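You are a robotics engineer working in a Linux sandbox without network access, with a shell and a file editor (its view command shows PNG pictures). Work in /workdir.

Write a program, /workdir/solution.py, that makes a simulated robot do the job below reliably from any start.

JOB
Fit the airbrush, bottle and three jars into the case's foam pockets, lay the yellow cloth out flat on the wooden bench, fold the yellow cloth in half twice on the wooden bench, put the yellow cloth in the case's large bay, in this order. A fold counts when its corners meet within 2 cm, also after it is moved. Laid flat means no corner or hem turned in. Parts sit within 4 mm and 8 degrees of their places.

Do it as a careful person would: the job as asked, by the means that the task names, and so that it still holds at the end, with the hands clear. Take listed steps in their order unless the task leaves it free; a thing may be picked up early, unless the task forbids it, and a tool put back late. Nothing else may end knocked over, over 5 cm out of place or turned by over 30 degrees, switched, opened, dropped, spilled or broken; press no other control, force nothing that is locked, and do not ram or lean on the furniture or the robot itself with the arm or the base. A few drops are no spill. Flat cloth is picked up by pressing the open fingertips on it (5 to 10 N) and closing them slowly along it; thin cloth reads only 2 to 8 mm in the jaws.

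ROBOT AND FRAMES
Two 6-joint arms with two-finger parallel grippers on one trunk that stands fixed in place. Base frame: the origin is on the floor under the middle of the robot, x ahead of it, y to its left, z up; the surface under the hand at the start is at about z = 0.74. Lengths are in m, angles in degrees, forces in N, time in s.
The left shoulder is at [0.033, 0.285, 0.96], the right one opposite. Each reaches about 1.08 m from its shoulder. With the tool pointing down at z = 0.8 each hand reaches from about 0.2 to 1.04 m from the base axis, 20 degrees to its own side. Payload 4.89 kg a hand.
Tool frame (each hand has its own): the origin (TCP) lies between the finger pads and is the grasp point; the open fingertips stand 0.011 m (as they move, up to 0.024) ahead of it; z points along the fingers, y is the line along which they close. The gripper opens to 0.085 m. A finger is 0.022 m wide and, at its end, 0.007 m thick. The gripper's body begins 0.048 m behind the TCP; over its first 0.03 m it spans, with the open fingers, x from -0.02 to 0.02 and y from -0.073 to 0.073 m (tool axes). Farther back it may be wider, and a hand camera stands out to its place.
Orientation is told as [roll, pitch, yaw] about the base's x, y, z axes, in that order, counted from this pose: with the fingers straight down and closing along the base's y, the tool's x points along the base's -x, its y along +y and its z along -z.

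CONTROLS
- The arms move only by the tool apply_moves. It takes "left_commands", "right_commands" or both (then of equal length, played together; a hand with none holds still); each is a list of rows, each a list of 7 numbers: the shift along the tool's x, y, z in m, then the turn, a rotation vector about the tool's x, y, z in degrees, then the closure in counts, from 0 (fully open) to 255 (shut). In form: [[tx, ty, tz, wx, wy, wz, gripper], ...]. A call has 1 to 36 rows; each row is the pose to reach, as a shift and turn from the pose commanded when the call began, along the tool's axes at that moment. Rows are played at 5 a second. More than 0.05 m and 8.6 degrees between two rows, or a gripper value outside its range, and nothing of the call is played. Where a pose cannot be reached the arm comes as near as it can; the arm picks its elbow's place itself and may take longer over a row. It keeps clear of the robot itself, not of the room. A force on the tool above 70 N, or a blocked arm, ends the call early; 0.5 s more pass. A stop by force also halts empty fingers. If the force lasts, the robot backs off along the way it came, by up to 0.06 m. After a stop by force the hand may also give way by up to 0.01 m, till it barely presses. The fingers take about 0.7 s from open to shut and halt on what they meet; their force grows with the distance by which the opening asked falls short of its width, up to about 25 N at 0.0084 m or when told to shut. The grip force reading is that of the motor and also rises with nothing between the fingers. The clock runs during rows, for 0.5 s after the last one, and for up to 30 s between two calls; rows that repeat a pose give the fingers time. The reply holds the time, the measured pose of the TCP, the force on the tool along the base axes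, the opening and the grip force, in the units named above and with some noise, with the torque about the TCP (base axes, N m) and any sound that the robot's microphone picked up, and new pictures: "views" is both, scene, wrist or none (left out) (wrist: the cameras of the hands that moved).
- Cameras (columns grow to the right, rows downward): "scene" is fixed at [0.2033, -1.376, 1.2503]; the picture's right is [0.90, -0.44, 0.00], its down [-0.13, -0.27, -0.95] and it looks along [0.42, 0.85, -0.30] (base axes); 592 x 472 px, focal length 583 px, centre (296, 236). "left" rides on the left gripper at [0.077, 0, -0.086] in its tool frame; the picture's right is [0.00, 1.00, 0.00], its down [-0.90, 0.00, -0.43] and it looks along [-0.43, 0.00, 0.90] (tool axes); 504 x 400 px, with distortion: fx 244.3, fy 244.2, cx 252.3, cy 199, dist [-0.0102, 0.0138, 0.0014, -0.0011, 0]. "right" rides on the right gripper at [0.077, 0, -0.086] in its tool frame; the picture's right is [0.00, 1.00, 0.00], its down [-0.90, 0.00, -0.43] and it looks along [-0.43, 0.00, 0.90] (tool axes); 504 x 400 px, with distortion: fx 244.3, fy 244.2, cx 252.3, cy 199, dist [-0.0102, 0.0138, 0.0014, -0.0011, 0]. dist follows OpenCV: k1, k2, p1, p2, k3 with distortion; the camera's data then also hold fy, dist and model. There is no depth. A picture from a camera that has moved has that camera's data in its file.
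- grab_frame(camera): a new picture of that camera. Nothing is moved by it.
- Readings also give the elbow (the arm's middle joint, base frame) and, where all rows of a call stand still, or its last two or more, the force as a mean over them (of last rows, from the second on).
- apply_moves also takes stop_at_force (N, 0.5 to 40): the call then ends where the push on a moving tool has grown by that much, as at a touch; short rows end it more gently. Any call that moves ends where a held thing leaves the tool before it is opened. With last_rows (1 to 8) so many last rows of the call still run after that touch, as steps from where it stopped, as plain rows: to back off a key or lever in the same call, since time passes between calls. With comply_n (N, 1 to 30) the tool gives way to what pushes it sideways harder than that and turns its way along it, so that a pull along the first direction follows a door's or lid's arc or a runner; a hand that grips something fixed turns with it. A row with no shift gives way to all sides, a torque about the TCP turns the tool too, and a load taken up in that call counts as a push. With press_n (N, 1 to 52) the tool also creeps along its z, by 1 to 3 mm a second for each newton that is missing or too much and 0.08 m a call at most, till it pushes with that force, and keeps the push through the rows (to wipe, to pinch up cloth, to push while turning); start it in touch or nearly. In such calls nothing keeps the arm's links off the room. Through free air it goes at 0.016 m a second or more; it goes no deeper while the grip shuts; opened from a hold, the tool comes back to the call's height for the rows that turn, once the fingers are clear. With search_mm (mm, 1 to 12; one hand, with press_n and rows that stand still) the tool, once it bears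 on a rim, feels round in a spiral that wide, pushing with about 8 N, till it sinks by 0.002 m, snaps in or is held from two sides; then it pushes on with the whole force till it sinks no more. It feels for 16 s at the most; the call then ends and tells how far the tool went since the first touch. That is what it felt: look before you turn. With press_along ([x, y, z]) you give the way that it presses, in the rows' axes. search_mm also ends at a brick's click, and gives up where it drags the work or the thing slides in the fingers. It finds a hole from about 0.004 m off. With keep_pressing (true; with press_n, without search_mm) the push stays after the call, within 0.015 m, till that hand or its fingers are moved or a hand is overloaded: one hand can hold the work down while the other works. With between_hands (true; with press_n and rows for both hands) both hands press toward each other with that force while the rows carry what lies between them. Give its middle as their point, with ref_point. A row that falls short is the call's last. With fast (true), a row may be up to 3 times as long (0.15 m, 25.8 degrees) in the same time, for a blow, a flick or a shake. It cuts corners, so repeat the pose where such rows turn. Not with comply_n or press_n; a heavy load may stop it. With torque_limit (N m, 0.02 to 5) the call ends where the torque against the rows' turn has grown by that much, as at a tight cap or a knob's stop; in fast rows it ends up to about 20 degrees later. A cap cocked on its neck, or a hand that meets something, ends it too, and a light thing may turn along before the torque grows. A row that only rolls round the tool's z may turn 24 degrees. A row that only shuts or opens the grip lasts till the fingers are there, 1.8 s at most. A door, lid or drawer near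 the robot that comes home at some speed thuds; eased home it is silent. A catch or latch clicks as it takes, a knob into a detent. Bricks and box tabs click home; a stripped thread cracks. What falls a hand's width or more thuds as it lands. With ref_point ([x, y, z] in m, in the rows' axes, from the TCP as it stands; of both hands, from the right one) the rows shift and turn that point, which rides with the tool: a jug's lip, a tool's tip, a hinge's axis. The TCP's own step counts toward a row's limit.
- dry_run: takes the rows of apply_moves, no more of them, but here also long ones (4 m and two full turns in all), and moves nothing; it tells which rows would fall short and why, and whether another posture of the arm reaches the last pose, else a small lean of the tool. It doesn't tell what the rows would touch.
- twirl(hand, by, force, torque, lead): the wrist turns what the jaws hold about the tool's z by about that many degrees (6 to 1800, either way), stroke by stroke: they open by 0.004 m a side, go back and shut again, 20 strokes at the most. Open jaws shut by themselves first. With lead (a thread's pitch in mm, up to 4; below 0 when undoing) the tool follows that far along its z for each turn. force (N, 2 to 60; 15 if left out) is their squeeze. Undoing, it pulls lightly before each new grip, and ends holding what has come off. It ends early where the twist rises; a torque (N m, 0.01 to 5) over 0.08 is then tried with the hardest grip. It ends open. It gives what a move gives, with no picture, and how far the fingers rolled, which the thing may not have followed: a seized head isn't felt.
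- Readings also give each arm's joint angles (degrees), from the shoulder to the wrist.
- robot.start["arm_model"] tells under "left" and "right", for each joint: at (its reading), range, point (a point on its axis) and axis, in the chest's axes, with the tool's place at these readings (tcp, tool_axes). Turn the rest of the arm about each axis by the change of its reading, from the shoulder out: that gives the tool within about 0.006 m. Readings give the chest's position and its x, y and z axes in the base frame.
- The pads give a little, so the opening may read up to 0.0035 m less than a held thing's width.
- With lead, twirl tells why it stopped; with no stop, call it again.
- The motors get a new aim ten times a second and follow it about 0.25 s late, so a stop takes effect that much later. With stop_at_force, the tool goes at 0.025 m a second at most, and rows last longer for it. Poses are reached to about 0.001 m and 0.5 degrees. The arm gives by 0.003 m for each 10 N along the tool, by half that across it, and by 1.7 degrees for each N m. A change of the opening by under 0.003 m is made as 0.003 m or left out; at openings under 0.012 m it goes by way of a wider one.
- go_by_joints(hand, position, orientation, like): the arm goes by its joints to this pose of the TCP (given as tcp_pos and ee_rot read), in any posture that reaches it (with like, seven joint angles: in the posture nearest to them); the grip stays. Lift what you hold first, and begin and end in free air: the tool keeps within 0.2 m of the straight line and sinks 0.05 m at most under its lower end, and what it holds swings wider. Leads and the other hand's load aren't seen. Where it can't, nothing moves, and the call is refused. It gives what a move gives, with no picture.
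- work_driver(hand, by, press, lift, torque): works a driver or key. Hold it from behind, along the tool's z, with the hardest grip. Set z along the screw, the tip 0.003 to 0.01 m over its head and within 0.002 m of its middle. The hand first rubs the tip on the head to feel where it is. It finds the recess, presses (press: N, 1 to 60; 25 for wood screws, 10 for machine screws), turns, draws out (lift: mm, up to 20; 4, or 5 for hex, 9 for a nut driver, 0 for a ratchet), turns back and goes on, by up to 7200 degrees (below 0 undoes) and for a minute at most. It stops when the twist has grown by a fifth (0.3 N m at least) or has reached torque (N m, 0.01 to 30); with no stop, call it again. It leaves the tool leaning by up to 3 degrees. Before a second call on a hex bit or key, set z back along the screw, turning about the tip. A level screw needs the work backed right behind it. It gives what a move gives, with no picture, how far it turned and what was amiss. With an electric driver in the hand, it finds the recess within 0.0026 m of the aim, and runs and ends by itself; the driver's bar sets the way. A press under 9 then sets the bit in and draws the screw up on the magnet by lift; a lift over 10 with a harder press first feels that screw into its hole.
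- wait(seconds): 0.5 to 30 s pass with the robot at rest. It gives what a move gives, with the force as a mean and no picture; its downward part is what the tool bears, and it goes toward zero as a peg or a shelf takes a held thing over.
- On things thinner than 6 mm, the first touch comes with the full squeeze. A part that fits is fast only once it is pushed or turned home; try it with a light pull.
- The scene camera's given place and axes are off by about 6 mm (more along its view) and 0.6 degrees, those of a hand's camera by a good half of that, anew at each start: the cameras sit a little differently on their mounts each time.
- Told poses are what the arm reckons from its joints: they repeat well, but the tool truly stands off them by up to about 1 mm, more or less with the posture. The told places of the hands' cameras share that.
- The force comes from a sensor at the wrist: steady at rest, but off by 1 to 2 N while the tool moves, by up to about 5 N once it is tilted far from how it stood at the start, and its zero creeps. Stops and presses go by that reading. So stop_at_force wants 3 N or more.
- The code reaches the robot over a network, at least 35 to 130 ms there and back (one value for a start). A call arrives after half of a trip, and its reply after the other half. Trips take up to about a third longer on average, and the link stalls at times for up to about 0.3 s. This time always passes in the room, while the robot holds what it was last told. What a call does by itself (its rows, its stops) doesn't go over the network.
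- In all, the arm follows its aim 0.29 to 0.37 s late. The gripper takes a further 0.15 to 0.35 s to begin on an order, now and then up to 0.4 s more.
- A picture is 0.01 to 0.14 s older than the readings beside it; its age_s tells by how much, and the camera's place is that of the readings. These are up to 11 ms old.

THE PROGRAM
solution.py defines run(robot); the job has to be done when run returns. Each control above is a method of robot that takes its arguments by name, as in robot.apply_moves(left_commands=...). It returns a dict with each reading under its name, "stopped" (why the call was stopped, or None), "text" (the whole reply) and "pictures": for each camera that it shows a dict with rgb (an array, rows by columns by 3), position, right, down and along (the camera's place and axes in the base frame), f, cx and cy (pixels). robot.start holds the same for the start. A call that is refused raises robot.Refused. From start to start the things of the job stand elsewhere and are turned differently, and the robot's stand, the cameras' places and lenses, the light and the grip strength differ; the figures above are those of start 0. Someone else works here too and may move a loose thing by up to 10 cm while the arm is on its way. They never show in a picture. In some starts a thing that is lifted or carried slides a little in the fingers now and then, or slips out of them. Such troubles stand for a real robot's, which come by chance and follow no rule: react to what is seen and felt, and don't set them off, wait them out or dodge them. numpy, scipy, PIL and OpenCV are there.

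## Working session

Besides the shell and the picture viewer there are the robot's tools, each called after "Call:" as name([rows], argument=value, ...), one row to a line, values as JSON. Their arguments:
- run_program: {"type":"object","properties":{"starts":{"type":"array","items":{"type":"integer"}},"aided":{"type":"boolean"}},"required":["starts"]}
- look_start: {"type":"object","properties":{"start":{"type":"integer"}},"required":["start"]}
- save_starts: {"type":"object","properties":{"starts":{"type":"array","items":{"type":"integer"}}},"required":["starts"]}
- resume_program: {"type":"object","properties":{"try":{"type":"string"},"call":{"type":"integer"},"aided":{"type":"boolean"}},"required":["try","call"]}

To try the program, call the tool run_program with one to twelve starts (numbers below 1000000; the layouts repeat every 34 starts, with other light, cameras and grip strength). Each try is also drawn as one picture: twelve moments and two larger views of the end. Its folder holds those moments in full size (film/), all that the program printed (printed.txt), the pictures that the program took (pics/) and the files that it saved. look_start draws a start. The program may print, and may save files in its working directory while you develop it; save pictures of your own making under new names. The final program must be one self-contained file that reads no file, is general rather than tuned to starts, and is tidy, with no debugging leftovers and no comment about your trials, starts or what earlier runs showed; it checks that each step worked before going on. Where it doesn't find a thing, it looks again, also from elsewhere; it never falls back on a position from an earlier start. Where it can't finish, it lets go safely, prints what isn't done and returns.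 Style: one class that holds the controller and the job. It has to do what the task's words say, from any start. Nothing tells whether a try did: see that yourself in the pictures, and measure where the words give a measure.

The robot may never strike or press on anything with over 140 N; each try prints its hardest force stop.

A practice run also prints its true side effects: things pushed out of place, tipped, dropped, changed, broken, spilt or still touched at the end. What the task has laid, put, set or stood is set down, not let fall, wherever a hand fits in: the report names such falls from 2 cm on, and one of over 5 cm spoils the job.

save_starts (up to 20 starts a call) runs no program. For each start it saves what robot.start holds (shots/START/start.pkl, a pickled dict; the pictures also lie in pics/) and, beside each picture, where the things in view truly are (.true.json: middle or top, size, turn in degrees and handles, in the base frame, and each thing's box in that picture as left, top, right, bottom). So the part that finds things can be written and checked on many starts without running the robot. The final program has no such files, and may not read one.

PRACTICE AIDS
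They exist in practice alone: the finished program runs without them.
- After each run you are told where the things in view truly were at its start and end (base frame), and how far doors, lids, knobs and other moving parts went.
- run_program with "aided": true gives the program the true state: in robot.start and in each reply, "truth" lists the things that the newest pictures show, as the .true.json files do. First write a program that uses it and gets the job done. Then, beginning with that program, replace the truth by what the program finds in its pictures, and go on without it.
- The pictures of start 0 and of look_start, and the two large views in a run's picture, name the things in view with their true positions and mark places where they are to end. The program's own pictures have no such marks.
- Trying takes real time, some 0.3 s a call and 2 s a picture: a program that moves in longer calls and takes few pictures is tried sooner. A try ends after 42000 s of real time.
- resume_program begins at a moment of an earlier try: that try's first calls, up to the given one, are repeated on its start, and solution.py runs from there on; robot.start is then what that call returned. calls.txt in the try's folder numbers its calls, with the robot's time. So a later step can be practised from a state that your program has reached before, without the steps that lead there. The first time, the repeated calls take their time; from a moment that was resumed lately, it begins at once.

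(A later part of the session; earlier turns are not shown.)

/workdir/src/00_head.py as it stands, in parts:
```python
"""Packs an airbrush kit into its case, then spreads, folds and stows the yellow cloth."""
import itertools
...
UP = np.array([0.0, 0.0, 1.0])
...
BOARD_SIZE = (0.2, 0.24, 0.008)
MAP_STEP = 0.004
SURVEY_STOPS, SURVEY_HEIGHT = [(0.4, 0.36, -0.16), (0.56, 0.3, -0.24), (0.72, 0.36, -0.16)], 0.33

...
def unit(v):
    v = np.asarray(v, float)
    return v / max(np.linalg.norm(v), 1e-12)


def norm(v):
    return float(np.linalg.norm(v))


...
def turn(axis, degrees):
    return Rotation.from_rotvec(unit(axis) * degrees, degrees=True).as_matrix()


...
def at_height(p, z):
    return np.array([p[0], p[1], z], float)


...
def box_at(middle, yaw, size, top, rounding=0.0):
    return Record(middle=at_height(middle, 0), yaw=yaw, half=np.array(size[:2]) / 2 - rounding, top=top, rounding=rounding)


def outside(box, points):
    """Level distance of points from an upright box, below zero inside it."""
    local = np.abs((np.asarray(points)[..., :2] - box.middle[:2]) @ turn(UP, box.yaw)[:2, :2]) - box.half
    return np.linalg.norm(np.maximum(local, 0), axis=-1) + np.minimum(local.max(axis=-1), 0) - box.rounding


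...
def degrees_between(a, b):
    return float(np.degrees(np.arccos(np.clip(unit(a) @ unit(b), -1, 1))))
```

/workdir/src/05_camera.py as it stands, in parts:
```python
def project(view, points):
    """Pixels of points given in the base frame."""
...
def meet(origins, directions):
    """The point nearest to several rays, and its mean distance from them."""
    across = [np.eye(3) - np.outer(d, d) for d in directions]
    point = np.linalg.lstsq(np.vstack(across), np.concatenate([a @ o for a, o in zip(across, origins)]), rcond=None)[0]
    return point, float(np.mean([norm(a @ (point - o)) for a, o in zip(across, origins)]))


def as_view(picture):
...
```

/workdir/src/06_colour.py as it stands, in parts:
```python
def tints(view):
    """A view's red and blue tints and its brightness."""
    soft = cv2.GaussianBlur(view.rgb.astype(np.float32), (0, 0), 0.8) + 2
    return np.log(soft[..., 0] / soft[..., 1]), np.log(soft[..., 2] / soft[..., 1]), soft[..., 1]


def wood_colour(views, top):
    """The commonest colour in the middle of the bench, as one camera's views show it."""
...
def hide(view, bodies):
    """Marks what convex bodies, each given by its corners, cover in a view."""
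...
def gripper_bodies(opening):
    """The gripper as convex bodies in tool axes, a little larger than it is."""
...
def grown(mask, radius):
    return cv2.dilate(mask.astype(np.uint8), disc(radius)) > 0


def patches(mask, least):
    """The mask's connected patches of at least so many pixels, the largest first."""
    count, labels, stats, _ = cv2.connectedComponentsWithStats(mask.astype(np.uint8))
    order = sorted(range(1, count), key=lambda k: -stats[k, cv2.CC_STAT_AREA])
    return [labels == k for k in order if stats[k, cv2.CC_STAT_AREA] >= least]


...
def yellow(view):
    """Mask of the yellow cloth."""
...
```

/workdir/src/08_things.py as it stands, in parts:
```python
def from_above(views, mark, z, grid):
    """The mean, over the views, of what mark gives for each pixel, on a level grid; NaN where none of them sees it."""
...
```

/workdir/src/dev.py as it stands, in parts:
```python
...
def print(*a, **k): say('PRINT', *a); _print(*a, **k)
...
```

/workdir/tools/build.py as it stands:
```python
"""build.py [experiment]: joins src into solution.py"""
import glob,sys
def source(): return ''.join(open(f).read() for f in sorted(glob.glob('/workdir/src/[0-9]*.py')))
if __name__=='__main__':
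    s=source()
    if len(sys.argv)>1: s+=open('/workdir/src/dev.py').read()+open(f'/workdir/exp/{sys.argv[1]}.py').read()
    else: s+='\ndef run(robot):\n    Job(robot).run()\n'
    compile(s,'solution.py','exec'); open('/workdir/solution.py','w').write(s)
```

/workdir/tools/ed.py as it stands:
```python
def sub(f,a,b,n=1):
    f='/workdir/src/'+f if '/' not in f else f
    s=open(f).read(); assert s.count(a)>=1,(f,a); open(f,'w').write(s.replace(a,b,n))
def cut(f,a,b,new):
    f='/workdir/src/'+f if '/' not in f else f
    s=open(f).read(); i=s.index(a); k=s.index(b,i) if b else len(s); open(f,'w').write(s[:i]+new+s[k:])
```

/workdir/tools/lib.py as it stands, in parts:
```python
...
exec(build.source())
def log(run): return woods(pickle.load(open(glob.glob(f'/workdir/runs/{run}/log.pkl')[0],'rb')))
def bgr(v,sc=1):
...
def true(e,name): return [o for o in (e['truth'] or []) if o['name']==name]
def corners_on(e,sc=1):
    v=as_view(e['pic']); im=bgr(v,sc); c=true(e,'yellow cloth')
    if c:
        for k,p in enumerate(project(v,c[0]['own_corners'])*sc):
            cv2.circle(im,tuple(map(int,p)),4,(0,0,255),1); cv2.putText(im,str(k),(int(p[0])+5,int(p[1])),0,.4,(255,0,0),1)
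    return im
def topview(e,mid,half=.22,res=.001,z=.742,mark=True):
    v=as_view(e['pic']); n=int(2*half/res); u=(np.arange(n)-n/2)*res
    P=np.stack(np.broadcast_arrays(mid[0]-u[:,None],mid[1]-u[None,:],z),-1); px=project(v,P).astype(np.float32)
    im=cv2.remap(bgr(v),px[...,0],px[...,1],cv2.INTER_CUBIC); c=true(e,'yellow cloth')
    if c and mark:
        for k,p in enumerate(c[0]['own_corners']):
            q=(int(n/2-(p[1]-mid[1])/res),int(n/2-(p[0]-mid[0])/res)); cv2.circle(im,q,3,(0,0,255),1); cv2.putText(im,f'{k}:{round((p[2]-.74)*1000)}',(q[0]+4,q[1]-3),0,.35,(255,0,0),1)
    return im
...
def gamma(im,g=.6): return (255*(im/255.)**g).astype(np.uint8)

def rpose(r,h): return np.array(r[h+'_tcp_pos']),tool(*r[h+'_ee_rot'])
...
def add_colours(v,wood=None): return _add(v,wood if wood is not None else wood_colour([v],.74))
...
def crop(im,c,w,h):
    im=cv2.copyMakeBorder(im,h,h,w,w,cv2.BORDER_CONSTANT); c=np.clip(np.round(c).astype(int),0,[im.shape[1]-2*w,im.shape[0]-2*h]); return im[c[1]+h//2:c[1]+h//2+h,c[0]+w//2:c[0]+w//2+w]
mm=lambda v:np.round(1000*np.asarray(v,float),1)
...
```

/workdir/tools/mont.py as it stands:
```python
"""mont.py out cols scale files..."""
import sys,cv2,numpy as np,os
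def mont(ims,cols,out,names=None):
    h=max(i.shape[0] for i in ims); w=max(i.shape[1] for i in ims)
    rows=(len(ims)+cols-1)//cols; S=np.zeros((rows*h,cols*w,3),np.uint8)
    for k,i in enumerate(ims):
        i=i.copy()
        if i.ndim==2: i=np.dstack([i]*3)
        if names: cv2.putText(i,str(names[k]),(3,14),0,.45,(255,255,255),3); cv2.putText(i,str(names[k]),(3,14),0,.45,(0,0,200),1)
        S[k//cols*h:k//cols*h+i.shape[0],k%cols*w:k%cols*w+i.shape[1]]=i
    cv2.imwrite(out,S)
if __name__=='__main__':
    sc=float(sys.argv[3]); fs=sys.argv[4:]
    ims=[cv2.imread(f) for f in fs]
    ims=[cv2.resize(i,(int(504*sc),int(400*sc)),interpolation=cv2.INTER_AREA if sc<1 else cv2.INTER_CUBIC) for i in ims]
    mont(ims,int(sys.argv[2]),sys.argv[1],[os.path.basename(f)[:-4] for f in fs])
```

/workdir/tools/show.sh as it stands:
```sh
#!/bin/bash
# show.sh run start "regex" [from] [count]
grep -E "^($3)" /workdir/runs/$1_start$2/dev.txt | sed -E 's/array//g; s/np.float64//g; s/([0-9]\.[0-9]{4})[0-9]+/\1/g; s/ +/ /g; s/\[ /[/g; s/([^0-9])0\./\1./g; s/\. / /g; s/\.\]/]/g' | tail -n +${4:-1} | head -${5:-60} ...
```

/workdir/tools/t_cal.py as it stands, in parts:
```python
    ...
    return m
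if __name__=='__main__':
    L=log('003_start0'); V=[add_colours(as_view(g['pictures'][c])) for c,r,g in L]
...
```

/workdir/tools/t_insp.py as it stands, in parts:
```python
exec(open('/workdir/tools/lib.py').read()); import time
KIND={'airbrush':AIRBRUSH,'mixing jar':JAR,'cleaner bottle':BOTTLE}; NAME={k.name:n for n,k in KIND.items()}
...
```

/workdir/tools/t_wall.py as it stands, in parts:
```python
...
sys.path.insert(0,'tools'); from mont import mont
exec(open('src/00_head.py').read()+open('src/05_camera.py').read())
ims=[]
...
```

View /workdir/v/a.png

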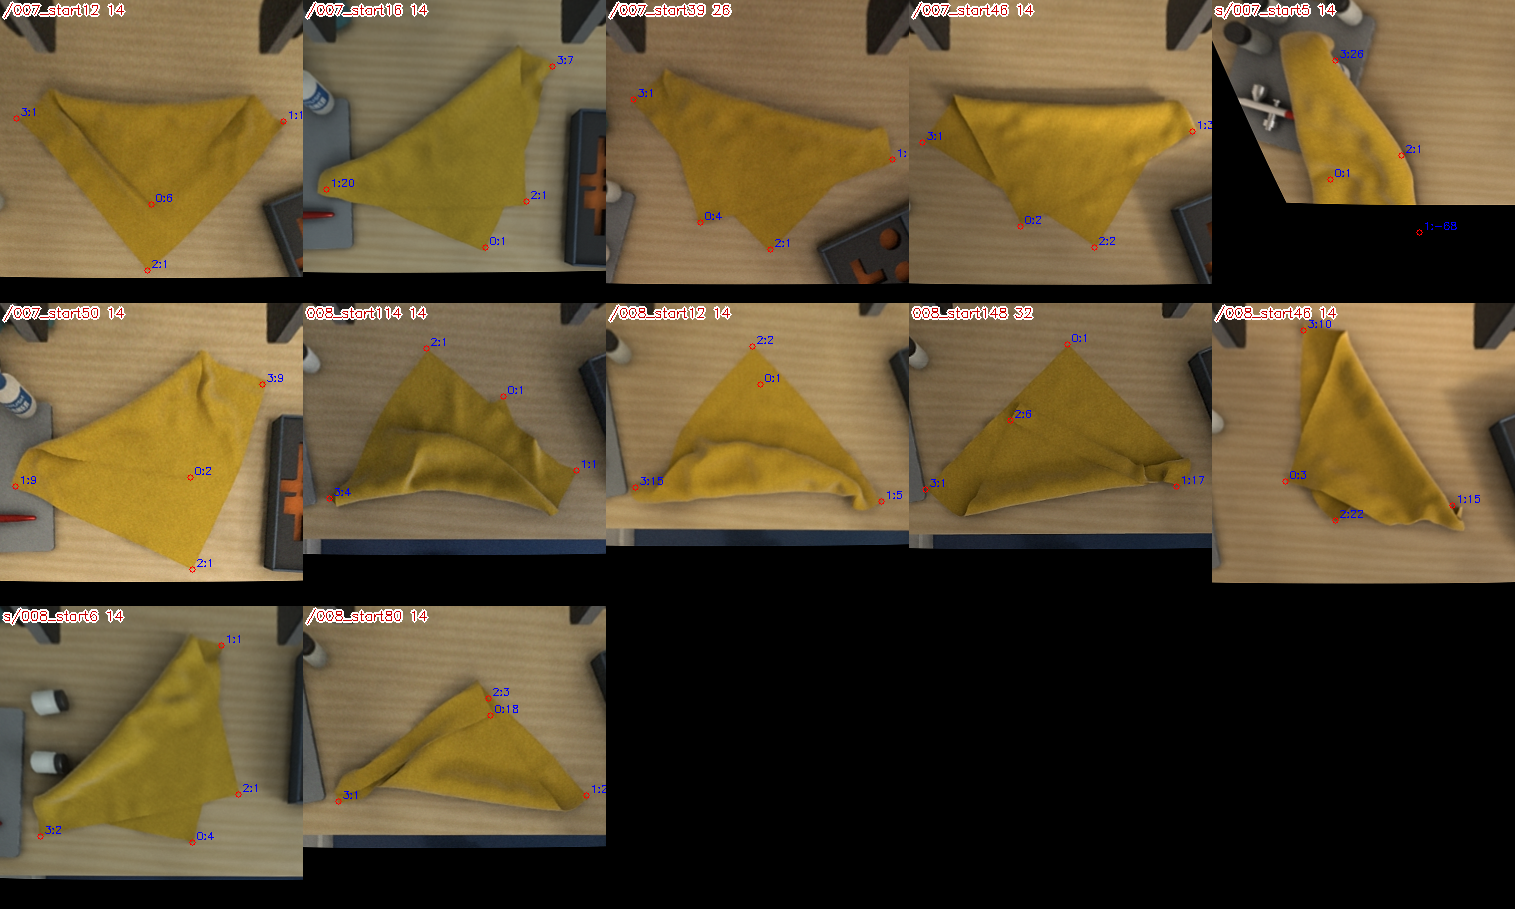

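```bash
cd /workdir && rm -f v/a.png && cat > src/09_shape.py <<'E'
def yellowness(view):
    """How much of each pixel the yellow cloth fills, from 0 to 1."""
    mask, pale = yellow(view) & view.seen, 1 - np.exp(view.blue)
    if mask.sum() < 100:
        return np.zeros(mask.shape)
    return np.maximum(np.clip(pale / np.median(pale[mask]), 0, 1) * grown(mask, 2), ~grown(~mask, 2))


def cloth_shape(views, z, around, reach=0.33):
    """The cloth's outline on a level, near a place; None where the views don't show it.

    The rim's points are in order; those that border on what is hidden aren't sure."""
    grid = np.stack(np.mgrid[-reach:reach:SHAPE_STEP, -reach:reach:SHAPE_STEP, 0:1], axis=-1)[:, :, 0] + at_height(around, 0)
    level = from_above(views, yellowness, z, grid)
    found = patches(np.nan_to_num(level) > 0.5, 0.001 / SHAPE_STEP ** 2)
    if not found:
        return None
    mask = ndimage.binary_fill_holes(found[0])
    column, row = max(cv2.findContours(mask.astype(np.uint8), cv2.RETR_EXTERNAL, cv2.CHAIN_APPROX_NONE)[0], key=len)[:, 0].T
    hidden = grown(np.pad(np.isnan(level), 1, constant_values=True), 3)[1:-1, 1:-1]
    rim = ndimage.gaussian_filter1d(grid[row, column], 0.8, axis=0, mode="wrap")
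    return Record(rim=rim, sure=~hidden[row, column], inner=grid[mask], middle=grid[mask].mean(axis=0), area=mask.sum() * SHAPE_STEP ** 2)


def tips(shape):
    """The outline's pointed places: each with its direction, its angle, and how straight its two sides are."""
    rim, count = shape.rim, len(shape.rim)
    near, far = (int(length / SHAPE_STEP / 1.1) for length in (0.008, 0.04))
    before, after = np.roll(rim, far, axis=0) - rim, np.roll(rim, -far, axis=0) - rim
    bulge = np.cross(before, after)[:, 2] * np.sign(np.cross(rim - shape.middle, before)[:, 2].sum())
    angle = np.degrees(np.arctan2(bulge, (before * after).sum(axis=1))) % 360
    found = []
    for k in np.flatnonzero((angle < 135) & (angle == ndimage.minimum_filter1d(angle, 2 * far + 1, mode="wrap")) & shape.sure):
        sides = [rim[(k + way * np.arange(near, far + near)) % count] for way in (-1, 1)]
        ways = [unit(side[-4:].mean(axis=0) - side[:4].mean(axis=0)) for side in sides]
        crooked = max(np.abs(np.cross(side - side.mean(axis=0), way)[:, 2]).max() for side, way in zip(sides, ways))
        crossing = meet([side.mean(axis=0) for side in sides], ways)[0]
        blunt = float(np.linalg.norm(rim - crossing, axis=1).min())
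        found.append(Record(p=crossing if blunt < 0.008 else rim[k], out=-unit(ways[0] + ways[1]), angle=degrees_between(*ways),
                            flaw=blunt + 2 * crooked))
    return found


def bounds(shape):
    """The rectangle that the outline follows best: its middle, axes and size, and how far the outline strays from it."""
    points = shape.rim[shape.sure]
    middle, size, yaw = cv2.minAreaRect((1000 * shape.rim[:, :2]).astype(np.float32))
    box = lambda x: box_at(x[:2], x[2], x[3:], 0)
    x = optimize.least_squares(lambda x: outside(box(x), points), [*np.divide(middle, 1000), yaw, *np.divide(size, 1000)],
                               loss="soft_l1", f_scale=0.001, x_scale=[1, 1, 300, 1, 1]).x
    axes, strays = turn(UP, x[2]), outside(box(x), points)
    corners = at_height(x, 0) + np.array([(1, 1, 0), (-1, 1, 0), (-1, -1, 0), (1, -1, 0)]) * [x[3], x[4], 0] / 2 @ axes.T
    return Record(middle=at_height(x, 0), axes=axes, size=x[3:] + SHAPE_STEP, corners=corners, excess=float(strays.max()), lack=float(-strays.min()),
                  blunt=np.linalg.norm(points - corners[:, None], axis=2).min(axis=1))


E
python3 - <<'E'
exec(open('/workdir/tools/ed.py').read())
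sub('00_head.py','MAP_STEP = 0.004\n','MAP_STEP, SHAPE_STEP = 0.004, 0.0015\n')
E
cat > tools/t_shape.py <<'E'
exec(open('/workdir/tools/lib.py').read()); import time
def shape_picture(e,v,half=.24,res=.0019,z=.742):
    c=true(e,'yellow cloth')[0]; mid=np.array(c['centre']); S=cloth_shape([v],z,mid); B=bounds(S); n=2*half/res
    im=topview(e,mid,half,res,z); px=lambda p:(int(n/2-(p[1]-mid[1])/res),int(n/2-(p[0]-mid[0])/res))
    for p,s in zip(S.rim[::3],S.sure[::3]): cv2.circle(im,px(p),0,(255,0,0) if s else (0,0,255),-1)
    for t in tips(S): cv2.line(im,px(t.p),px(t.p+.02*t.out),(0,120,0),1); cv2.putText(im,f'{t.angle:.0f}/{t.flaw*1e3:.0f}',tuple(np.add(px(t.p-.03*t.out),(-20,0)).tolist()),0,.35,(0,0,0),1)
    cv2.putText(im,f"{mm(B.size).round().astype(int)} +{B.excess*1e3:.0f} -{B.lack*1e3:.0f} {mm(B.blunt).round().astype(int)}",(2,int(n)-4),0,.4,(255,255,255),1)
    return im,S,B,c
if __name__=='__main__':
    ims=[];names=[]
    for r in sorted(glob.glob('/workdir/runs/'+sys.argv[1])):
        L=pickle.load(open(r+'/log.pkl','rb')); W={}
        for i,e in enumerate(L):
            if e['tag'] in sys.argv[2].split(',') and i>int(sys.argv[3]):
                e['wood']=W.setdefault(e['cam'],wood_colour([as_view(e['pic'])],.74) if 0 else None)
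                v=as_view(e['pic']); p,R=rpose(e['reading'],e['cam']); hide(v,[p+b@R.T for b in gripper_bodies(.085)]); w=Record(**vars(v)); w.seen=v.seen&(tints(v)[1]>np.percentile(tints(v)[1],2)+.35)
                v=add_colours(v,wood_colour([w],.74)); im,S,B,c=shape_picture(e,v); ims.append(im); names.append(f"{r.split('runs/')[1].replace('_start',' ')} {i} {c['lies_open']}")
    mont(ims[:24],6,'/workdir/v/a.png',names)
E
python3 tools/t_shape.py '008_*' laid 14
```

```text
(no output)
```

View /workdir/v/a.png

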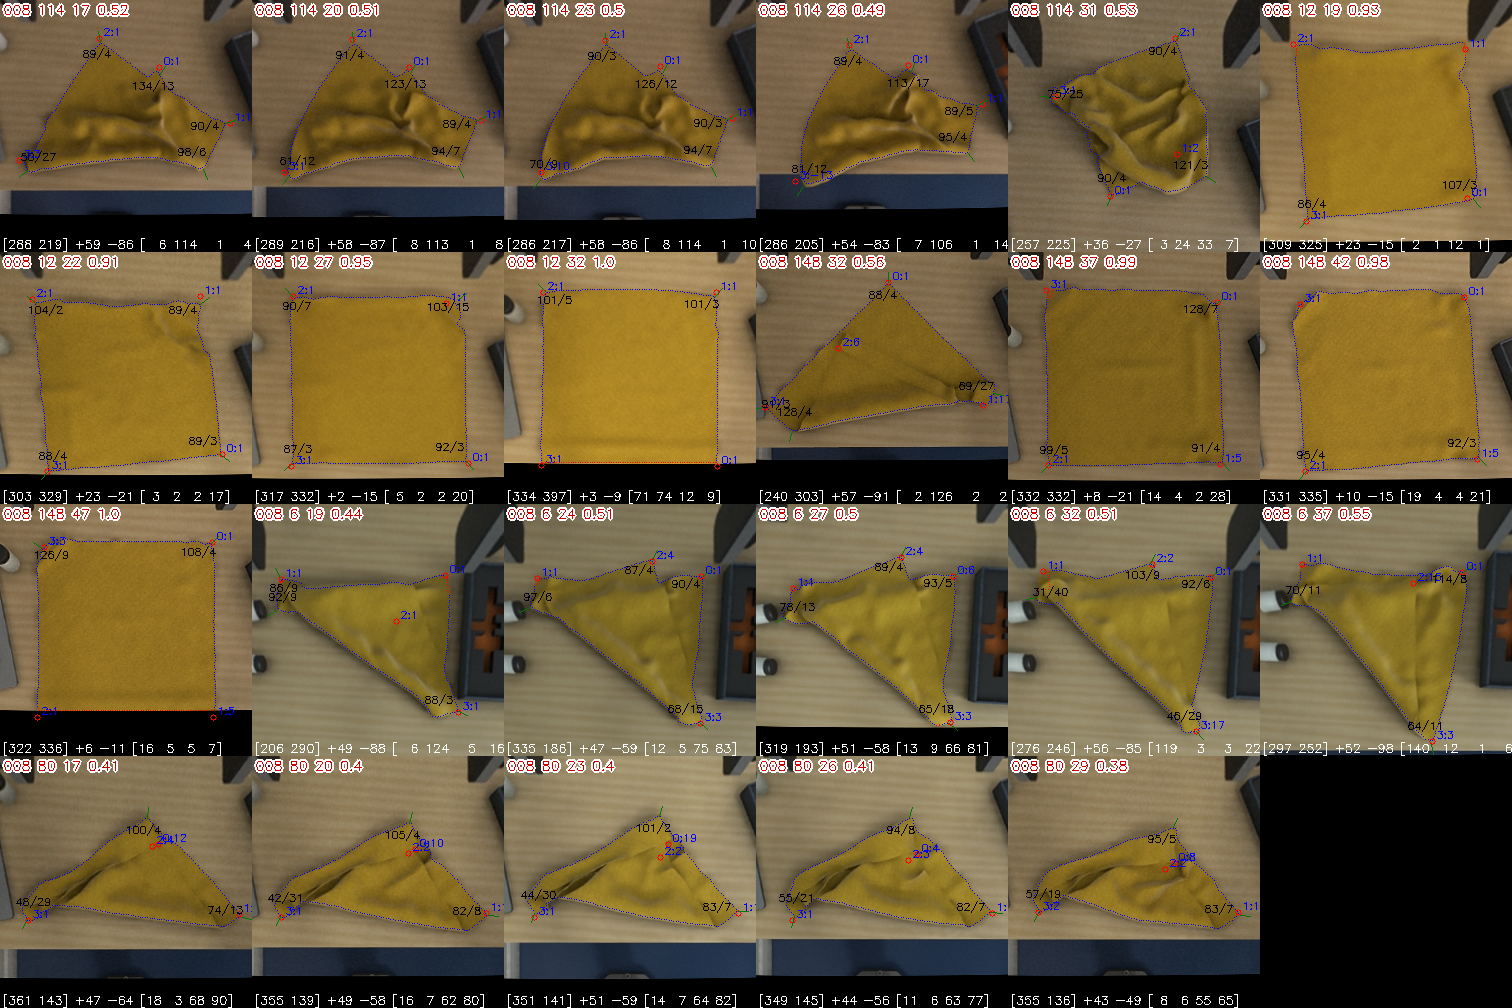

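```bash
cd /workdir && rm -f v/a.png && W=260 tools/show.sh 008 148 "PINCH|STRETCH|LAID" ; W=260 tools/show.sh 008 12 "PINCH|STRETCH|LAID"; cat > /tmp/a.py <<'E'
exec(open('/workdir/tools/lib.py').read())
L=pickle.load(open('/workdir/runs/008_start148/log.pkl','rb')); ims=[];names=[]
for i in range(33,52):
    e=L[i]; v=as_view(e['pic']); C=np.array(true(e,'yellow cloth')[0]['own_corners'])
    if e['tag'] in('laid','fold1','fold2'): ims.append(gamma(crop(corners_on(e,5),project(v,C[3])*5,300,300),.8)); names.append(f"{i} {e['tag']}")
    elif e['tag']=='stretched': ims.append(gamma(crop(corners_on(e,2),project(v,C.mean(0))*2,300,300),.8)); names.append(f"{i} {e['tag']}")
    elif e['tag']=='dragged': ims.append(cv2.resize(gamma(corners_on(e,1),.8),(300,238))); names.append(f"{i} {e['tag']}")
mont(ims,5,'/workdir/v/a.png',names)
E
python3 /tmp/a.py
```

```text
LAID .56 [.296 .295 .18 .334 .156 .414] [.001 .017 .006 .001]
PINCH V 1 (3, 0) [.0029, .0019] [([-.013, .002, -.04 ]), ([-.008, -.009, -.04 ])]
STRETCH .2447 .2505 [-.039 -.33 -.303 -.041] [.78 -.015 .74 ] 0 .0370
LAID .99 [.307 .328 .334 .325 .446 .468] [.001 .005 .001 .001]
PINCH V 2 (3, 0) [.0029, .0029] [([-.001,  , -.025]), ([-.001, .002, -.024])]
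STRETCH .2602 .2647 [-.024 -.281 -.306 -.024] [.795 -.015 .74 ] 0 .0370
LAID .98 [.309 .328 .317 .311 .447 .447] [.001 .005 .001 .001]
PINCH V 0 (2, 1) [.0024, .0024] [([-.008, .017, -.038]), ([-.011, -.019, -.038])]
STRETCH .2986 .3015 [-.305 -.038 -.039 -.299] [.51 - .74] -180 5.5511e-17
LAID 1.0 [.333 .335 .323 .32 .47 .457] [.001 .005 .001 .003]
LAID .5 [.278 .333 .303 .269 .064 .408] [.001 .005 .002 .015]
PINCH V 0 (2, 1) [.0024, .0019] [([-.011, -.015, -.035]), ([-.024, .012, -.045])]
STRETCH .2991 .3071 [-.256 -.056 -.036 -.31 ] [.765 -.015 .74 ] 0 .0370
LAID .93 [.284 .327 .337 .309 .442 .445] [.001 .001 .001 .001]
PINCH V 1 (2, 1) [.0, .0024] [([-.063, -.008, -.044]), ([-.034, -.007, -.045])]
LAID .91 [.303 .319 .327 .335 .466 .441] [.001 .001 .001 .001]
PINCH V 2 (2, 1) [.0032, .0024] [([-.001, .002, -.023]), ([- , -.004, -.025])]
STRETCH .2552 .2642 [-.311 -.025 -.023 -.295] [.795 -.015 .74 ] 0 .0370
LAID .95 [.307 .291 .323 .336 .46 .427] [.001 .001 .001 .001]
PINCH V 0 (3, 0) [.0024, .0024] [([-.007, .015, -.04 ]), ([-.007, -.016, -.039])]
STRETCH .3049 .3115 [-.04 -.295 -.304 -.04 ] [.51 - .74] -180 5.5511e-17
LAID 1.0 [.331 .329 .329 .336 .468 .469] [.001 .001 .001 .001]
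```

View /workdir/v/a.png

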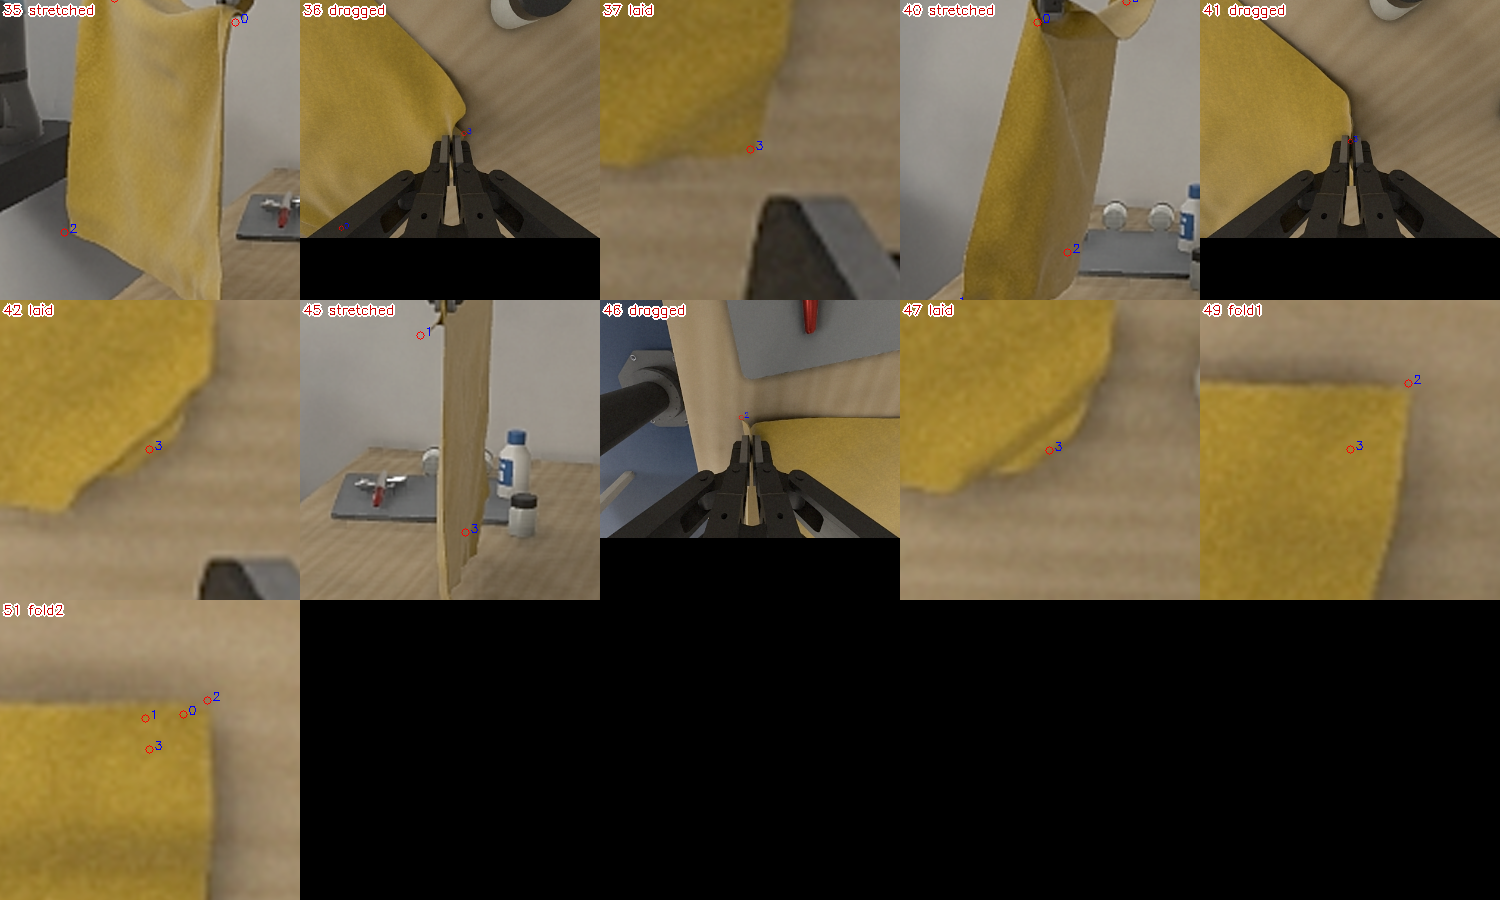

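```bash
cd /workdir && for s in 114 80 148; do echo == $s; grep -B5 -E "^PINCH" runs/008_start$s/dev.txt | grep -vE "look|CLOTH|^--" | head -12 | sed -E 's/array//g; s/ +/ /g; s/([^0-9])0\./\1./g' | cut -c1-210; done; grep -A6 -E "^LAID 1.0" runs/008_start148/dev.txt | sed -E 's/array//g; s/ +/ /g; s/([^0-9])0\./\1./g' | cut -c1-210;  grep -E "^CLOTH" runs/008_start148/dev.txt | tail -6 | cut -c1-420
```

```text
== 114
 [104/1257] l [.4889, .1522, .8243] [.1, -.1, -59.7] w=.0449 F=[.2, -1.1, .2] | r [.6416, -.1101, .8236] [.0, .1, -59.9] w=.0449 F=[-.3, -.3, -.1] lee .112 
 [107/1274] l [.4889, .1517, .7715] [.1, -.1, -59.7] w=.0449 F=[-.2, -.7, .4] | r [.6395, -.1075, .7715] [.0, .1, -59.9] w=.0449 F=[.2, .3, .0] lee .062 
 [111/1309] l [.4706, .1408, .7664] [.2, .0, -59.4] w=.0 F=[1.2, 1.8, 9.3] | r [.6216, -.1183, .7668] [.3, -.1, -60.1] w=.0 F=[2.3, 2.0, 7.8] lee .062 
 [112/1320] l [.4688, .1406, .7863] [.0, .1, -59.8] w=.0 F=[.2, -.5, .1] | r [.6201, -.1191, .787] [.0, -.3, -60.0] w=.0 F=[.3, .0, -.8] lee .062 stopped in row 5 (right hand): the held thing left the tool; the
PINCH V 0 (3, 0) [.0, .0] [([-.02 , -.013, -.044]), ([-.05 , .012, -.046])]
 [123/1371] l [.4981, .1295, .8233] [.1, .0, -11.2] w=.0449 F=[-.2, -.1, .2] | r [.6441, -.0884, .824] [-.1, .1, 78.8] w=.0449 F=[.4, .4, -.2] lee .063 
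 [125/1381] l [.4985, .1296, .7718] [.1, .1, -11.2] w=.0449 F=[.3, -.8, .4] | r [.6435, -.0877, .7723] [-.1, .0, 78.7] w=.0449 F=[.4, .2, .2] lee .061 
 [129/1421] l [.4945, .1081, .7665] [.1, -.2, -11.2] w=.0027 F=[-.2, 1.4, 9.3] | r [.6225, -.0836, .7661] [-.2, -.2, 78.8] w=.0 F=[3.1, .4, 8.2] lee .061 
 [130/1440] l [.494, .1075, .7876] [.0, -.1, -11.2] w=.0027 F=[.2, -.5, .0] | r [.6211, -.0834, .7872] [.1, .0, 78.8] w=.0 F=[.1, .5, -1.0] lee .062 stopped in row 5 (right hand): the held thing left the tool; 
PINCH V 1 (3, 0) [.0027, .0] [([-.021, -.007, -.031]), ([-.055, -.002, -.046])]
 [143/1508] l [.4746, .1239, .8226] [.3, -.1, -5.1] w=.0499 F=[-.1, -.4, .0] | r [.657, -.0927, .8237] [-.1, .0, 84.9] w=.0499 F=[.2, .4, .4] lee .061 
 [145/1515] l [.4748, .1247, .7717] [-.1, .3, -5.1] w=.0499 F=[-.3, -1.0, .4] | r [.6572, -.0923, .7715] [.0, .0, 84.8] w=.0499 F=[.5, .4, .2] lee .064 
== 80
 [113/1296] l [.4941, .1645, .8234] [-.1, -.1, -10.5] w=.0497 F=[.2, -.3, .0] | r [.6465, -.059, .8228] [.3, .1, 79.4] w=.0499 F=[-.1, .8, .4] lee .108 
 [115/1304] l [.4932, .1656, .7715] [-.1, .0, -10.5] w=.0497 F=[.0, .5, .4] | r [.6478, -.0597, .7723] [-.3, .1, 79.4] w=.0499 F=[.4, .0, -.1] lee .056 
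 [119/1340] l [.4896, .1422, .7639] [.2, -.2, -10.9] w=.0 F=[.1, 4.5, 6.8] | r [.6248, -.0548, .7663] [-.6, .2, 79.4] w=.0036 F=[1.3, -1.2, 8.9] lee .055 
 [121/1359] l [.489, .1411, .7854] [.0, -.2, -10.8] w=.0 F=[.1, .3, .0] | r [.6233, -.0555, .7872] [-.4, .2, 79.4] w=.0036 F=[-.4, .5, -1.0] lee .054 
PINCH V 2 (3, 2) [.0, .0036] [([-.02 , -.005, -.044]), ([-.001, .001, -.018])]
 [132/1420] l [.4712, .1448, .8234] [-.3, -.2, -59.2] w=.0447 F=[.2, .1, -.3] | r [.6021, -.0734, .823] [.5, .2, 120.8] w=.0455 F=[-.6, .3, -.4] lee .112 
 [134/1426] l [.4716, .1448, .7722] [.0, .3, -59.2] w=.0447 F=[.1, .3, -.3] | r [.602, -.0736, .7718] [-.4, .1, 120.8] w=.0455 F=[.1, .5, .8] lee .063 
 [137/1462] l [.454, .1343, .7638] [.5, .0, -59.3] w=.0 F=[4.6, 2.6, 9.3] | r [.5835, -.0839, .7666] [-.6, .1, 120.8] w=.0023 F=[1.9, .6, 6.7] lee .063 
 [139/1480] l [.4526, .1337, .7848] [.1, .0, -59.3] w=.0 F=[-.1, .3, -1.0] | r [.5821, -.0845, .7879] [-.3, .0, 120.8] w=.0023 F=[.4, -.1, .0] lee .059 
PINCH V 0 (3, 0) [.0, .0023] [([-.053, -.003, -.044]), ([-.024, .03 , -.031])]
 [150/1526] l [.4835, .1243, .8232] [-.1, -.1, -17.7] w=.0447 F=[.5, .2, -.5] | r [.5896, -.0805, .8236] [.1, .0, 71.7] w=.0452 F=[-.4, .4, .0] lee .109 
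 [152/1534] l [.4849, .1243, .772] [.0, .1, -18.2] w=.0447 F=[.2, .0, -.3] | r [.5884, -.0804, .7722] [.1, -.1, 72.1] w=.0452 F=[.1, .1, .8] lee .064 
== 148
 [201/2190] l [.5192, .1637, .8232] [-.5, .1, .8] w=.0449 F=[.1, -.4, .0] | r [.7168, -.029, .8228] [.2, -.1, 90.5] w=.0449 F=[.5, -.6, .6] lee .108 
 [203/2194] l [.5204, .1638, .7711] [.1, -.1, .4] w=.0449 F=[-.3, -.5, .0] | r [.7176, -.0301, .7714] [.0, .4, 90.5] w=.0449 F=[.1, -1.8, .3] lee .056 
 [207/2228] l [.5214, .1419, .7651] [.6, -.3, .4] w=.0029 F=[.8, .5, 6.1] | r [.6971, -.0295, .7651] [-.3, -.1, 90.5] w=.0019 F=[2.1, -.7, 8.2] lee .055 
 [209/2248] l [.5205, .1419, .7864] [.5, -.1, .4] w=.0029 F=[-.3, -.2, -.3] | r [.6956, -.0299, .7857] [.1, .0, 90.5] w=.0019 F=[.3, -1.7, -.4] lee .056 
PINCH V 1 (3, 0) [.0029, .0019] [([-.013, .002, -.04 ]), ([-.008, -.009, -.04 ])]
 [237/2468] l [.8121, .1413, .8241] [.0, .2, -49.2] w=.0499 F=[-.9, -.6, .2] | r [.79, -.1554, .8236] [-.2, .1, 41.0] w=.0499 F=[.1, -1.2, .2] lee .060 
 [239/2472] l [.8126, .1411, .7724] [.0, .2, -49.1] w=.0499 F=[-.1, -.1, .4] | r [.79, -.1548, .7718] [-.2, .1, 40.5] w=.0499 F=[.1, -1.2, .8] lee .038 
 [242/2500] l [.7951, .1252, .7647] [.5, -.3, -49.0] w=.0029 F=[1.2, .2, 6.8] | r [.7737, -.1354, .7649] [.3, -.4, 40.7] w=.0036 F=[1.2, -.7, 6.9] lee .038 
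 [244/2515] l [.7934, .1247, .7856] [.2, -.1, -49.1] w=.0029 F=[-.7, -.4, -.5] | r [.7739, -.136, .7857] [.3, -.2, 40.6] w=.0029 F=[.8, -.3, .0] lee .043 
PINCH V 2 (3, 0) [.0029, .0029] [([-.001, . , -.025]), ([-.001, .002, -.024])]
 [272/2721] l [.5347, .1126, .8244] [-.2, -.3, -86.1] w=.0451 F=[-.6, -.3, .4] | r [.5543, -.1827, .8238] [-.4, -.1, -86.2] w=.0449 F=[.2, -1.9, .5] lee .096 
 [274/2727] l [.5349, .1116, .772] [.1, .4, -86.1] w=.0451 F=[-.7, .3, .4] | r [.5538, -.1838, .7711] [.1, .0, -86.2] w=.0449 F=[.6, -1.5, .2] lee .064 
LAID 1.0 [.333 .335 .323 .32 .47 .457] [.001 .005 .001 .003]
 [306/2967] l [.6053, .139, .8241] [.0, .0, -89.1] w=.0496 F=[-1.0, -.1, .3] | r [.6075, -.1447, .8223] [.3, .5, 90.9] w=.0496 F=[.7, -1.3, .2] lee .094 
 [308/2972] l [.6049, .138, .7718] [-.1, .0, -89.5] w=.0496 F=[-.9, .0, .5] | r [.6082, -.1447, .7715] [-.1, -.2, 90.8] w=.0496 F=[.7, -1.5, .3] lee .049 
 [318/3057] l [.6055, .138, .7654] [.2, .1, -89.5] w=.0053 F=[-.5, .7, 8.7] | r [.6084, -.1446, .7655] [-.5, -.2, 90.8] w=.0024 F=[1.2, -1.5, 8.6] lee .049 
 [320/3073] l [.6049, .1381, .7861] [.1, .1, -89.5] w=.0024 F=[-.9, -.3, -.4] | r [.6081, -.1448, .7865] [-.3, -.3, 90.8] w=.0024 F=[.2, -1.9, -.5] lee .047 
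 [324/3106] l [.4851, .1369, .9341] [-.2, -.1, -89.1] w=.0024 F=[.0, -.2, .0] | r [.4887, -.1464, .9343] [.3, -.1, 90.3] w=.0024 F=[.9, -.6, -.3] lee .071 
CLOTH fold hang {'centre': [.488, -.003, .837], 'top_z': .926, 'own_corners': [[.493, -.169, .762], [.491, -.169, .759], [.48, .167, .76], [.486, .151, .772]], 'lies_open': .08}
CLOTH fold hang {'centre': [0.488, -0.003, 0.837], 'top_z': 0.926, 'own_corners': [[0.493, -0.169, 0.762], [0.491, -0.169, 0.759], [0.48, 0.167, 0.76], [0.486, 0.151, 0.772]], 'lies_open': 0.08}
CLOTH fold1 {'centre': [0.617, -0.001, 0.743], 'top_z': 0.759, 'own_corners': [[0.543, -0.168, 0.744], [0.538, -0.168, 0.75], [0.535, 0.165, 0.755], [0.553, 0.152, 0.753]], 'lies_open': 0.51}
CLOTH fold hang {'centre': [0.613, 0.117, 0.837], 'top_z': 0.927, 'own_corners': [[0.546, 0.098, 0.76], [0.55, 0.098, 0.759], [0.528, 0.135, 0.765], [0.546, 0.13, 0.771]], 'lies_open': 0.08}
CLOTH fold2 {'centre': [0.616, -0.018, 0.745], 'top_z': 0.762, 'own_corners': [[0.539, 0.06, 0.742], [0.54, 0.049, 0.741], [0.535, 0.065, 0.753], [0.548, 0.049, 0.755]], 'lies_open': 0.27}
CLOTH carry {'centre': [0.592, -0.167, 0.824], 'top_z': 0.919, 'own_corners': [[0.554, -0.163, 0.898], [0.554, -0.163, 0.889], [0.54, -0.151, 0.899], [0.552, -0.157, 0.903]], 'lies_open': 0.14}
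CLOTH set {'centre': [0.595, -0.038, 0.753], 'top_z': 0.774, 'own_corners': [[0.561, 0.037, 0.741], [0.549, 0.014, 0.743], [0.537, 0.081, 0.742], [0.567, 0.052, 0.746]], 'lies_open': 0.26}
```

```bash
cd /workdir && rm -f v/a.png && sed -n 1,35p exp/c3.py | cut -c1-230; cat > /tmp/a.py <<'E'
exec(open('/workdir/tools/lib.py').read())
for r in sorted(glob.glob('/workdir/runs/00[56]_start*'))[::4]:
    L=pickle.load(open(r+'/log.pkl','rb')); print(r[-11:],[(i,e['tag']) for i,e in enumerate(L)][:30])
E
python3 /tmp/a.py | cut -c1-500
```

```text
exec(open('/workdir/exp/common.py').read())
def spot(c,a,b,V):
    d=unit(a+b)
    return [(c+.02*a+.036*b,b,.055),(c+.02*a+.015*b,b,.06),(c+.02*d,d,.06),(c+.045*d,np.cross(UP,d),.055),(c+.02*a+.015*b,b,.06),(c+.02*a+.03*b,b,.08)][V]
def pinch(j,spots,n=7):
    P={h:(p,grip_axes(j,h,p,c)) for h,(p,c,w,V,b) in spots.items()}
    if any(R is None for p,R in P.values()) or j.apart({h:(at_height(p,.8),R) for h,(p,R) in P.items()})<.01: raise RuntimeError('cannot pinch')
    for h in spots: j.closure[h]=j.counts(spots[h][2])
    j.hurry({h:[(at_height(p,.83),R)] for h,(p,R) in P.items()})
    j.move({h:[(at_height(p,.768 if spots[h][2]<.07 else .762),R)] for h,(p,R) in P.items()},speed=.12)
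    N=8; rows={h:[(j.pose(h)[0]+(spots[h][4]*spots[h][2]/2*max(k-1,0)/N if spots[h][3]==4 else 0),j.pose(h)[1]) for k in range(N+2)] for h in P}
    j.play(rows,{h:[j.closure[h]]*2+[round(c) for c in np.linspace(j.closure[h],255,N+1)[1:]] for h in P},press_n=n)
    w0={h:j.opening(h) for h in P}
    j.shift(list(P),[0,0,.05],speed=.1)
    C=j.cloth('left','pinched'); j.look('right','pinched')
    return P,w0,C
def experiment(j):
    s=which_start(j); setup(j); open_in_air(j)
    for rnd in range(4):
        C=overhead(j,j.bench.near+.2,j.lane,tag='laid')
        print('open',j.true('yellow cloth')[0]['lies_open'],end=' ')
        good=[(i,(i+t)%4) for i in range(4) for t in(1,-1) if norm(C[i]-C[(i+t)%4])>.25 and C[i,1]-C[(i+t)%4,1]>.1]
        if not good: return
        e=min(good,key=lambda e:C[e[0],0]+C[e[1],0]); mid=np.array(j.true('yellow cloth')[0]['centre'])
        a=unit((C[e[1]]-C[e[0]])*[1,1,0]); b=np.cross(UP,a); b*=np.sign(b@(mid-C[e[0]]))
        V=(s+rnd)%6; n=(6,10)[(s//6+rnd//2)%2]
        P,w0,C2=pinch(j,{'left':(*spot(C[e[0]],a,b,V),V,b),'right':(*spot(C[e[1]],-a,b,V),V,b)},n)
        for h,k in zip(HANDS,e): say('PINCH V',V,'n',n,h,'w',w0[h],j.opening(h),'corner in tool',(C2[k]-j.pose(h)[0])@np.column_stack([a*(1 if h=='left' else -1),b,UP]))
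        if min(j.opening(h) for h in HANDS)<.0005:
            j.shift(HANDS,[0,0,-.04]); j.jaws(HANDS,.035,rows=2); j.shift(HANDS,[0,0,.08]); continue
        d=norm(j.pose('left')[0]-j.pose('right')[0]); x=j.bench.near+.12
        j.move({h:[(j.pose(h)[0]+.1*UP,j.pose(h)[1]),(np.array([x,j.lane+sg*(d-.01)/2,1.1]),j.hand_axes(h))] for h,sg in(('left',1),('right',-1))})
        j.play({'left':[j.pose('left')]*3},press_n=3,press_along=[1,0,0]); d2=norm(j.pose('left')[0]-j.pose('right')[0]); say('stretch',d,d2); j.cloth('scene','stretched')
        lay(j,np.array([j.bench.near+.33,j.lane,0]),90,min(d2-.002,.29),.27)
    overhead(j,j.bench.near+.2,j.lane,tag='laid'); print('open',j.true('yellow cloth')[0]['lies_open'])
005_start10 [(0, ''), (1, 'heap'), (2, 'missed'), (3, 'hang'), (4, 'hang'), (5, 'hang'), (6, 'hang'), (7, 'cone'), (8, 'missed'), (9, 'missed'), (10, 'stretched'), (11, 'held low'), (12, 'laid'), (13, 'pinched'), (14, 'laid'), (15, 'pinched'), (16, 'laid')]
005_start18 [(0, ''), (1, 'heap'), (2, 'missed'), (3, 'hang'), (4, 'hang'), (5, 'hang'), (6, 'hang'), (7, 'cone'), (8, 'stretched'), (9, 'laid'), (10, 'pinched'), (11, 'laid'), (12, 'pinched'), (13, 'laid')]
/006_start1 [(0, 'hang1'), (1, ''), (2, ''), (3, ''), (4, ''), (5, ''), (6, ''), (7, 'took tip'), (8, 'hang2'), (9, ''), (10, ''), (11, ''), (12, '')]
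006_start18 [(0, 'hang1'), (1, ''), (2, ''), (3, ''), (4, ''), (5, ''), (6, ''), (7, 'took tip'), (8, 'hang2'), (9, ''), (10, ''), (11, ''), (12, ''), (13, ''), (14, ''), (15, 'took rim'), (16, 'level'), (17, 'laid'), (18, 'pinched'), (19, 'pinched'), (20, 'stretched'), (21, 'laid'), (22, 'pinched'), (23, 'pinched'), (24, 'stretched'), (25, 'laid')]
```

```bash
cd /workdir && rm -f v/a.png && cat > /tmp/a.py <<'E'
exec(open('/workdir/tools/lib.py').read())
ims=[];names=[]
for s in (6,12,46,80,114,148):
    L=pickle.load(open(f'/workdir/runs/008_start{s}/log.pkl','rb'))
    for i in (2,4,6,8,10,12,13):
        e=L[i]; v=as_view(e['pic']); C=np.array(true(e,'yellow cloth')[0]['own_corners']); c=C[C[:,2].argmin()]
        if e['tag']=='diag': ims.append(crop(corners_on(e,1),project(v,C.mean(0)),210,160))
        elif e['tag']=='took': ims.append(cv2.resize(crop(corners_on(e,1),np.array([252,180]),420,320),(210,160),interpolation=cv2.INTER_AREA))
        else: ims.append(crop(corners_on(e,1),project(v,c+.05*UP),210,160))
        names.append(f"{s} {i} {e['tag']}")
mont(ims,7,'/workdir/v/a.png',names)
E
python3 /tmp/a.py
```

```text
(no output)
```

View /workdir/v/a.png

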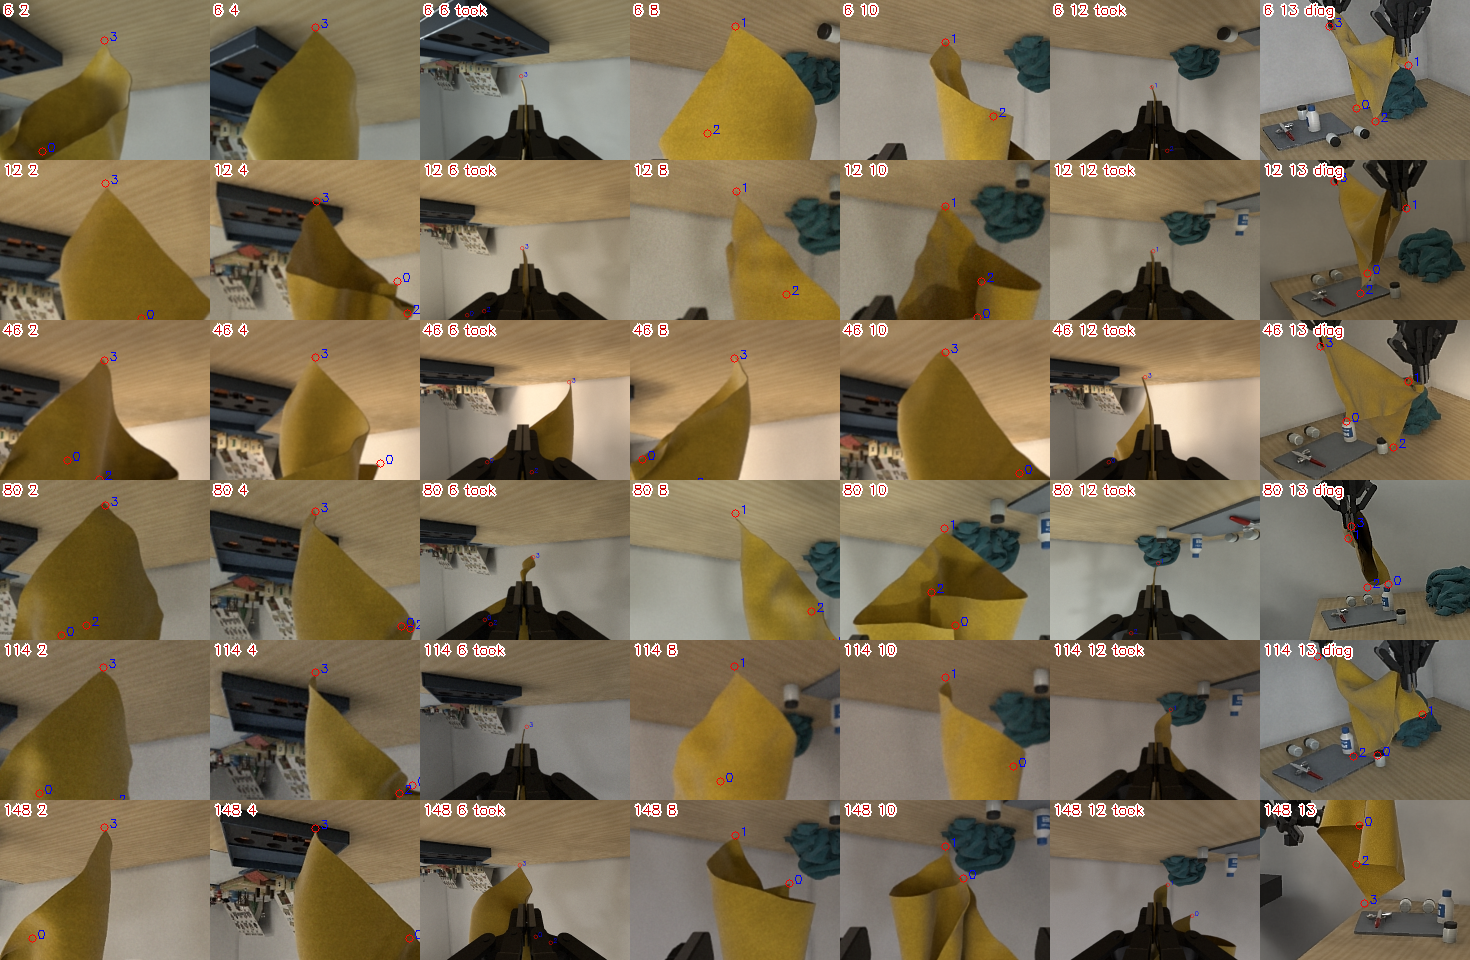

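```bash
cd /workdir && rm -f v/a.png && cat > /tmp/a.py <<'E'
exec(open('/workdir/tools/lib.py').read())
ims=[];names=[]
for s in (12,148):
    L=pickle.load(open(f'/workdir/runs/008_start{s}/log.pkl','rb'))
    I=[i for i,e in enumerate(L) if e['tag'] in('fold hang','fold1','fold2')]
    for i in I:
        e=L[i]; v=as_view(e['pic']); c=true(e,'yellow cloth')[0]
        ims.append(gamma(crop(corners_on(e,2),project(v,c['centre'])*2,370,370),.8) if e['cam']=='scene' else gamma(topview(e,c['centre'],.185,.001),.8)); names.append(f"{s} {i} {e['tag']} {c['top_z']}")
mont(ims,4,'/workdir/v/a.png',names)
E
python3 /tmp/a.py
```

```text
(no output)
```

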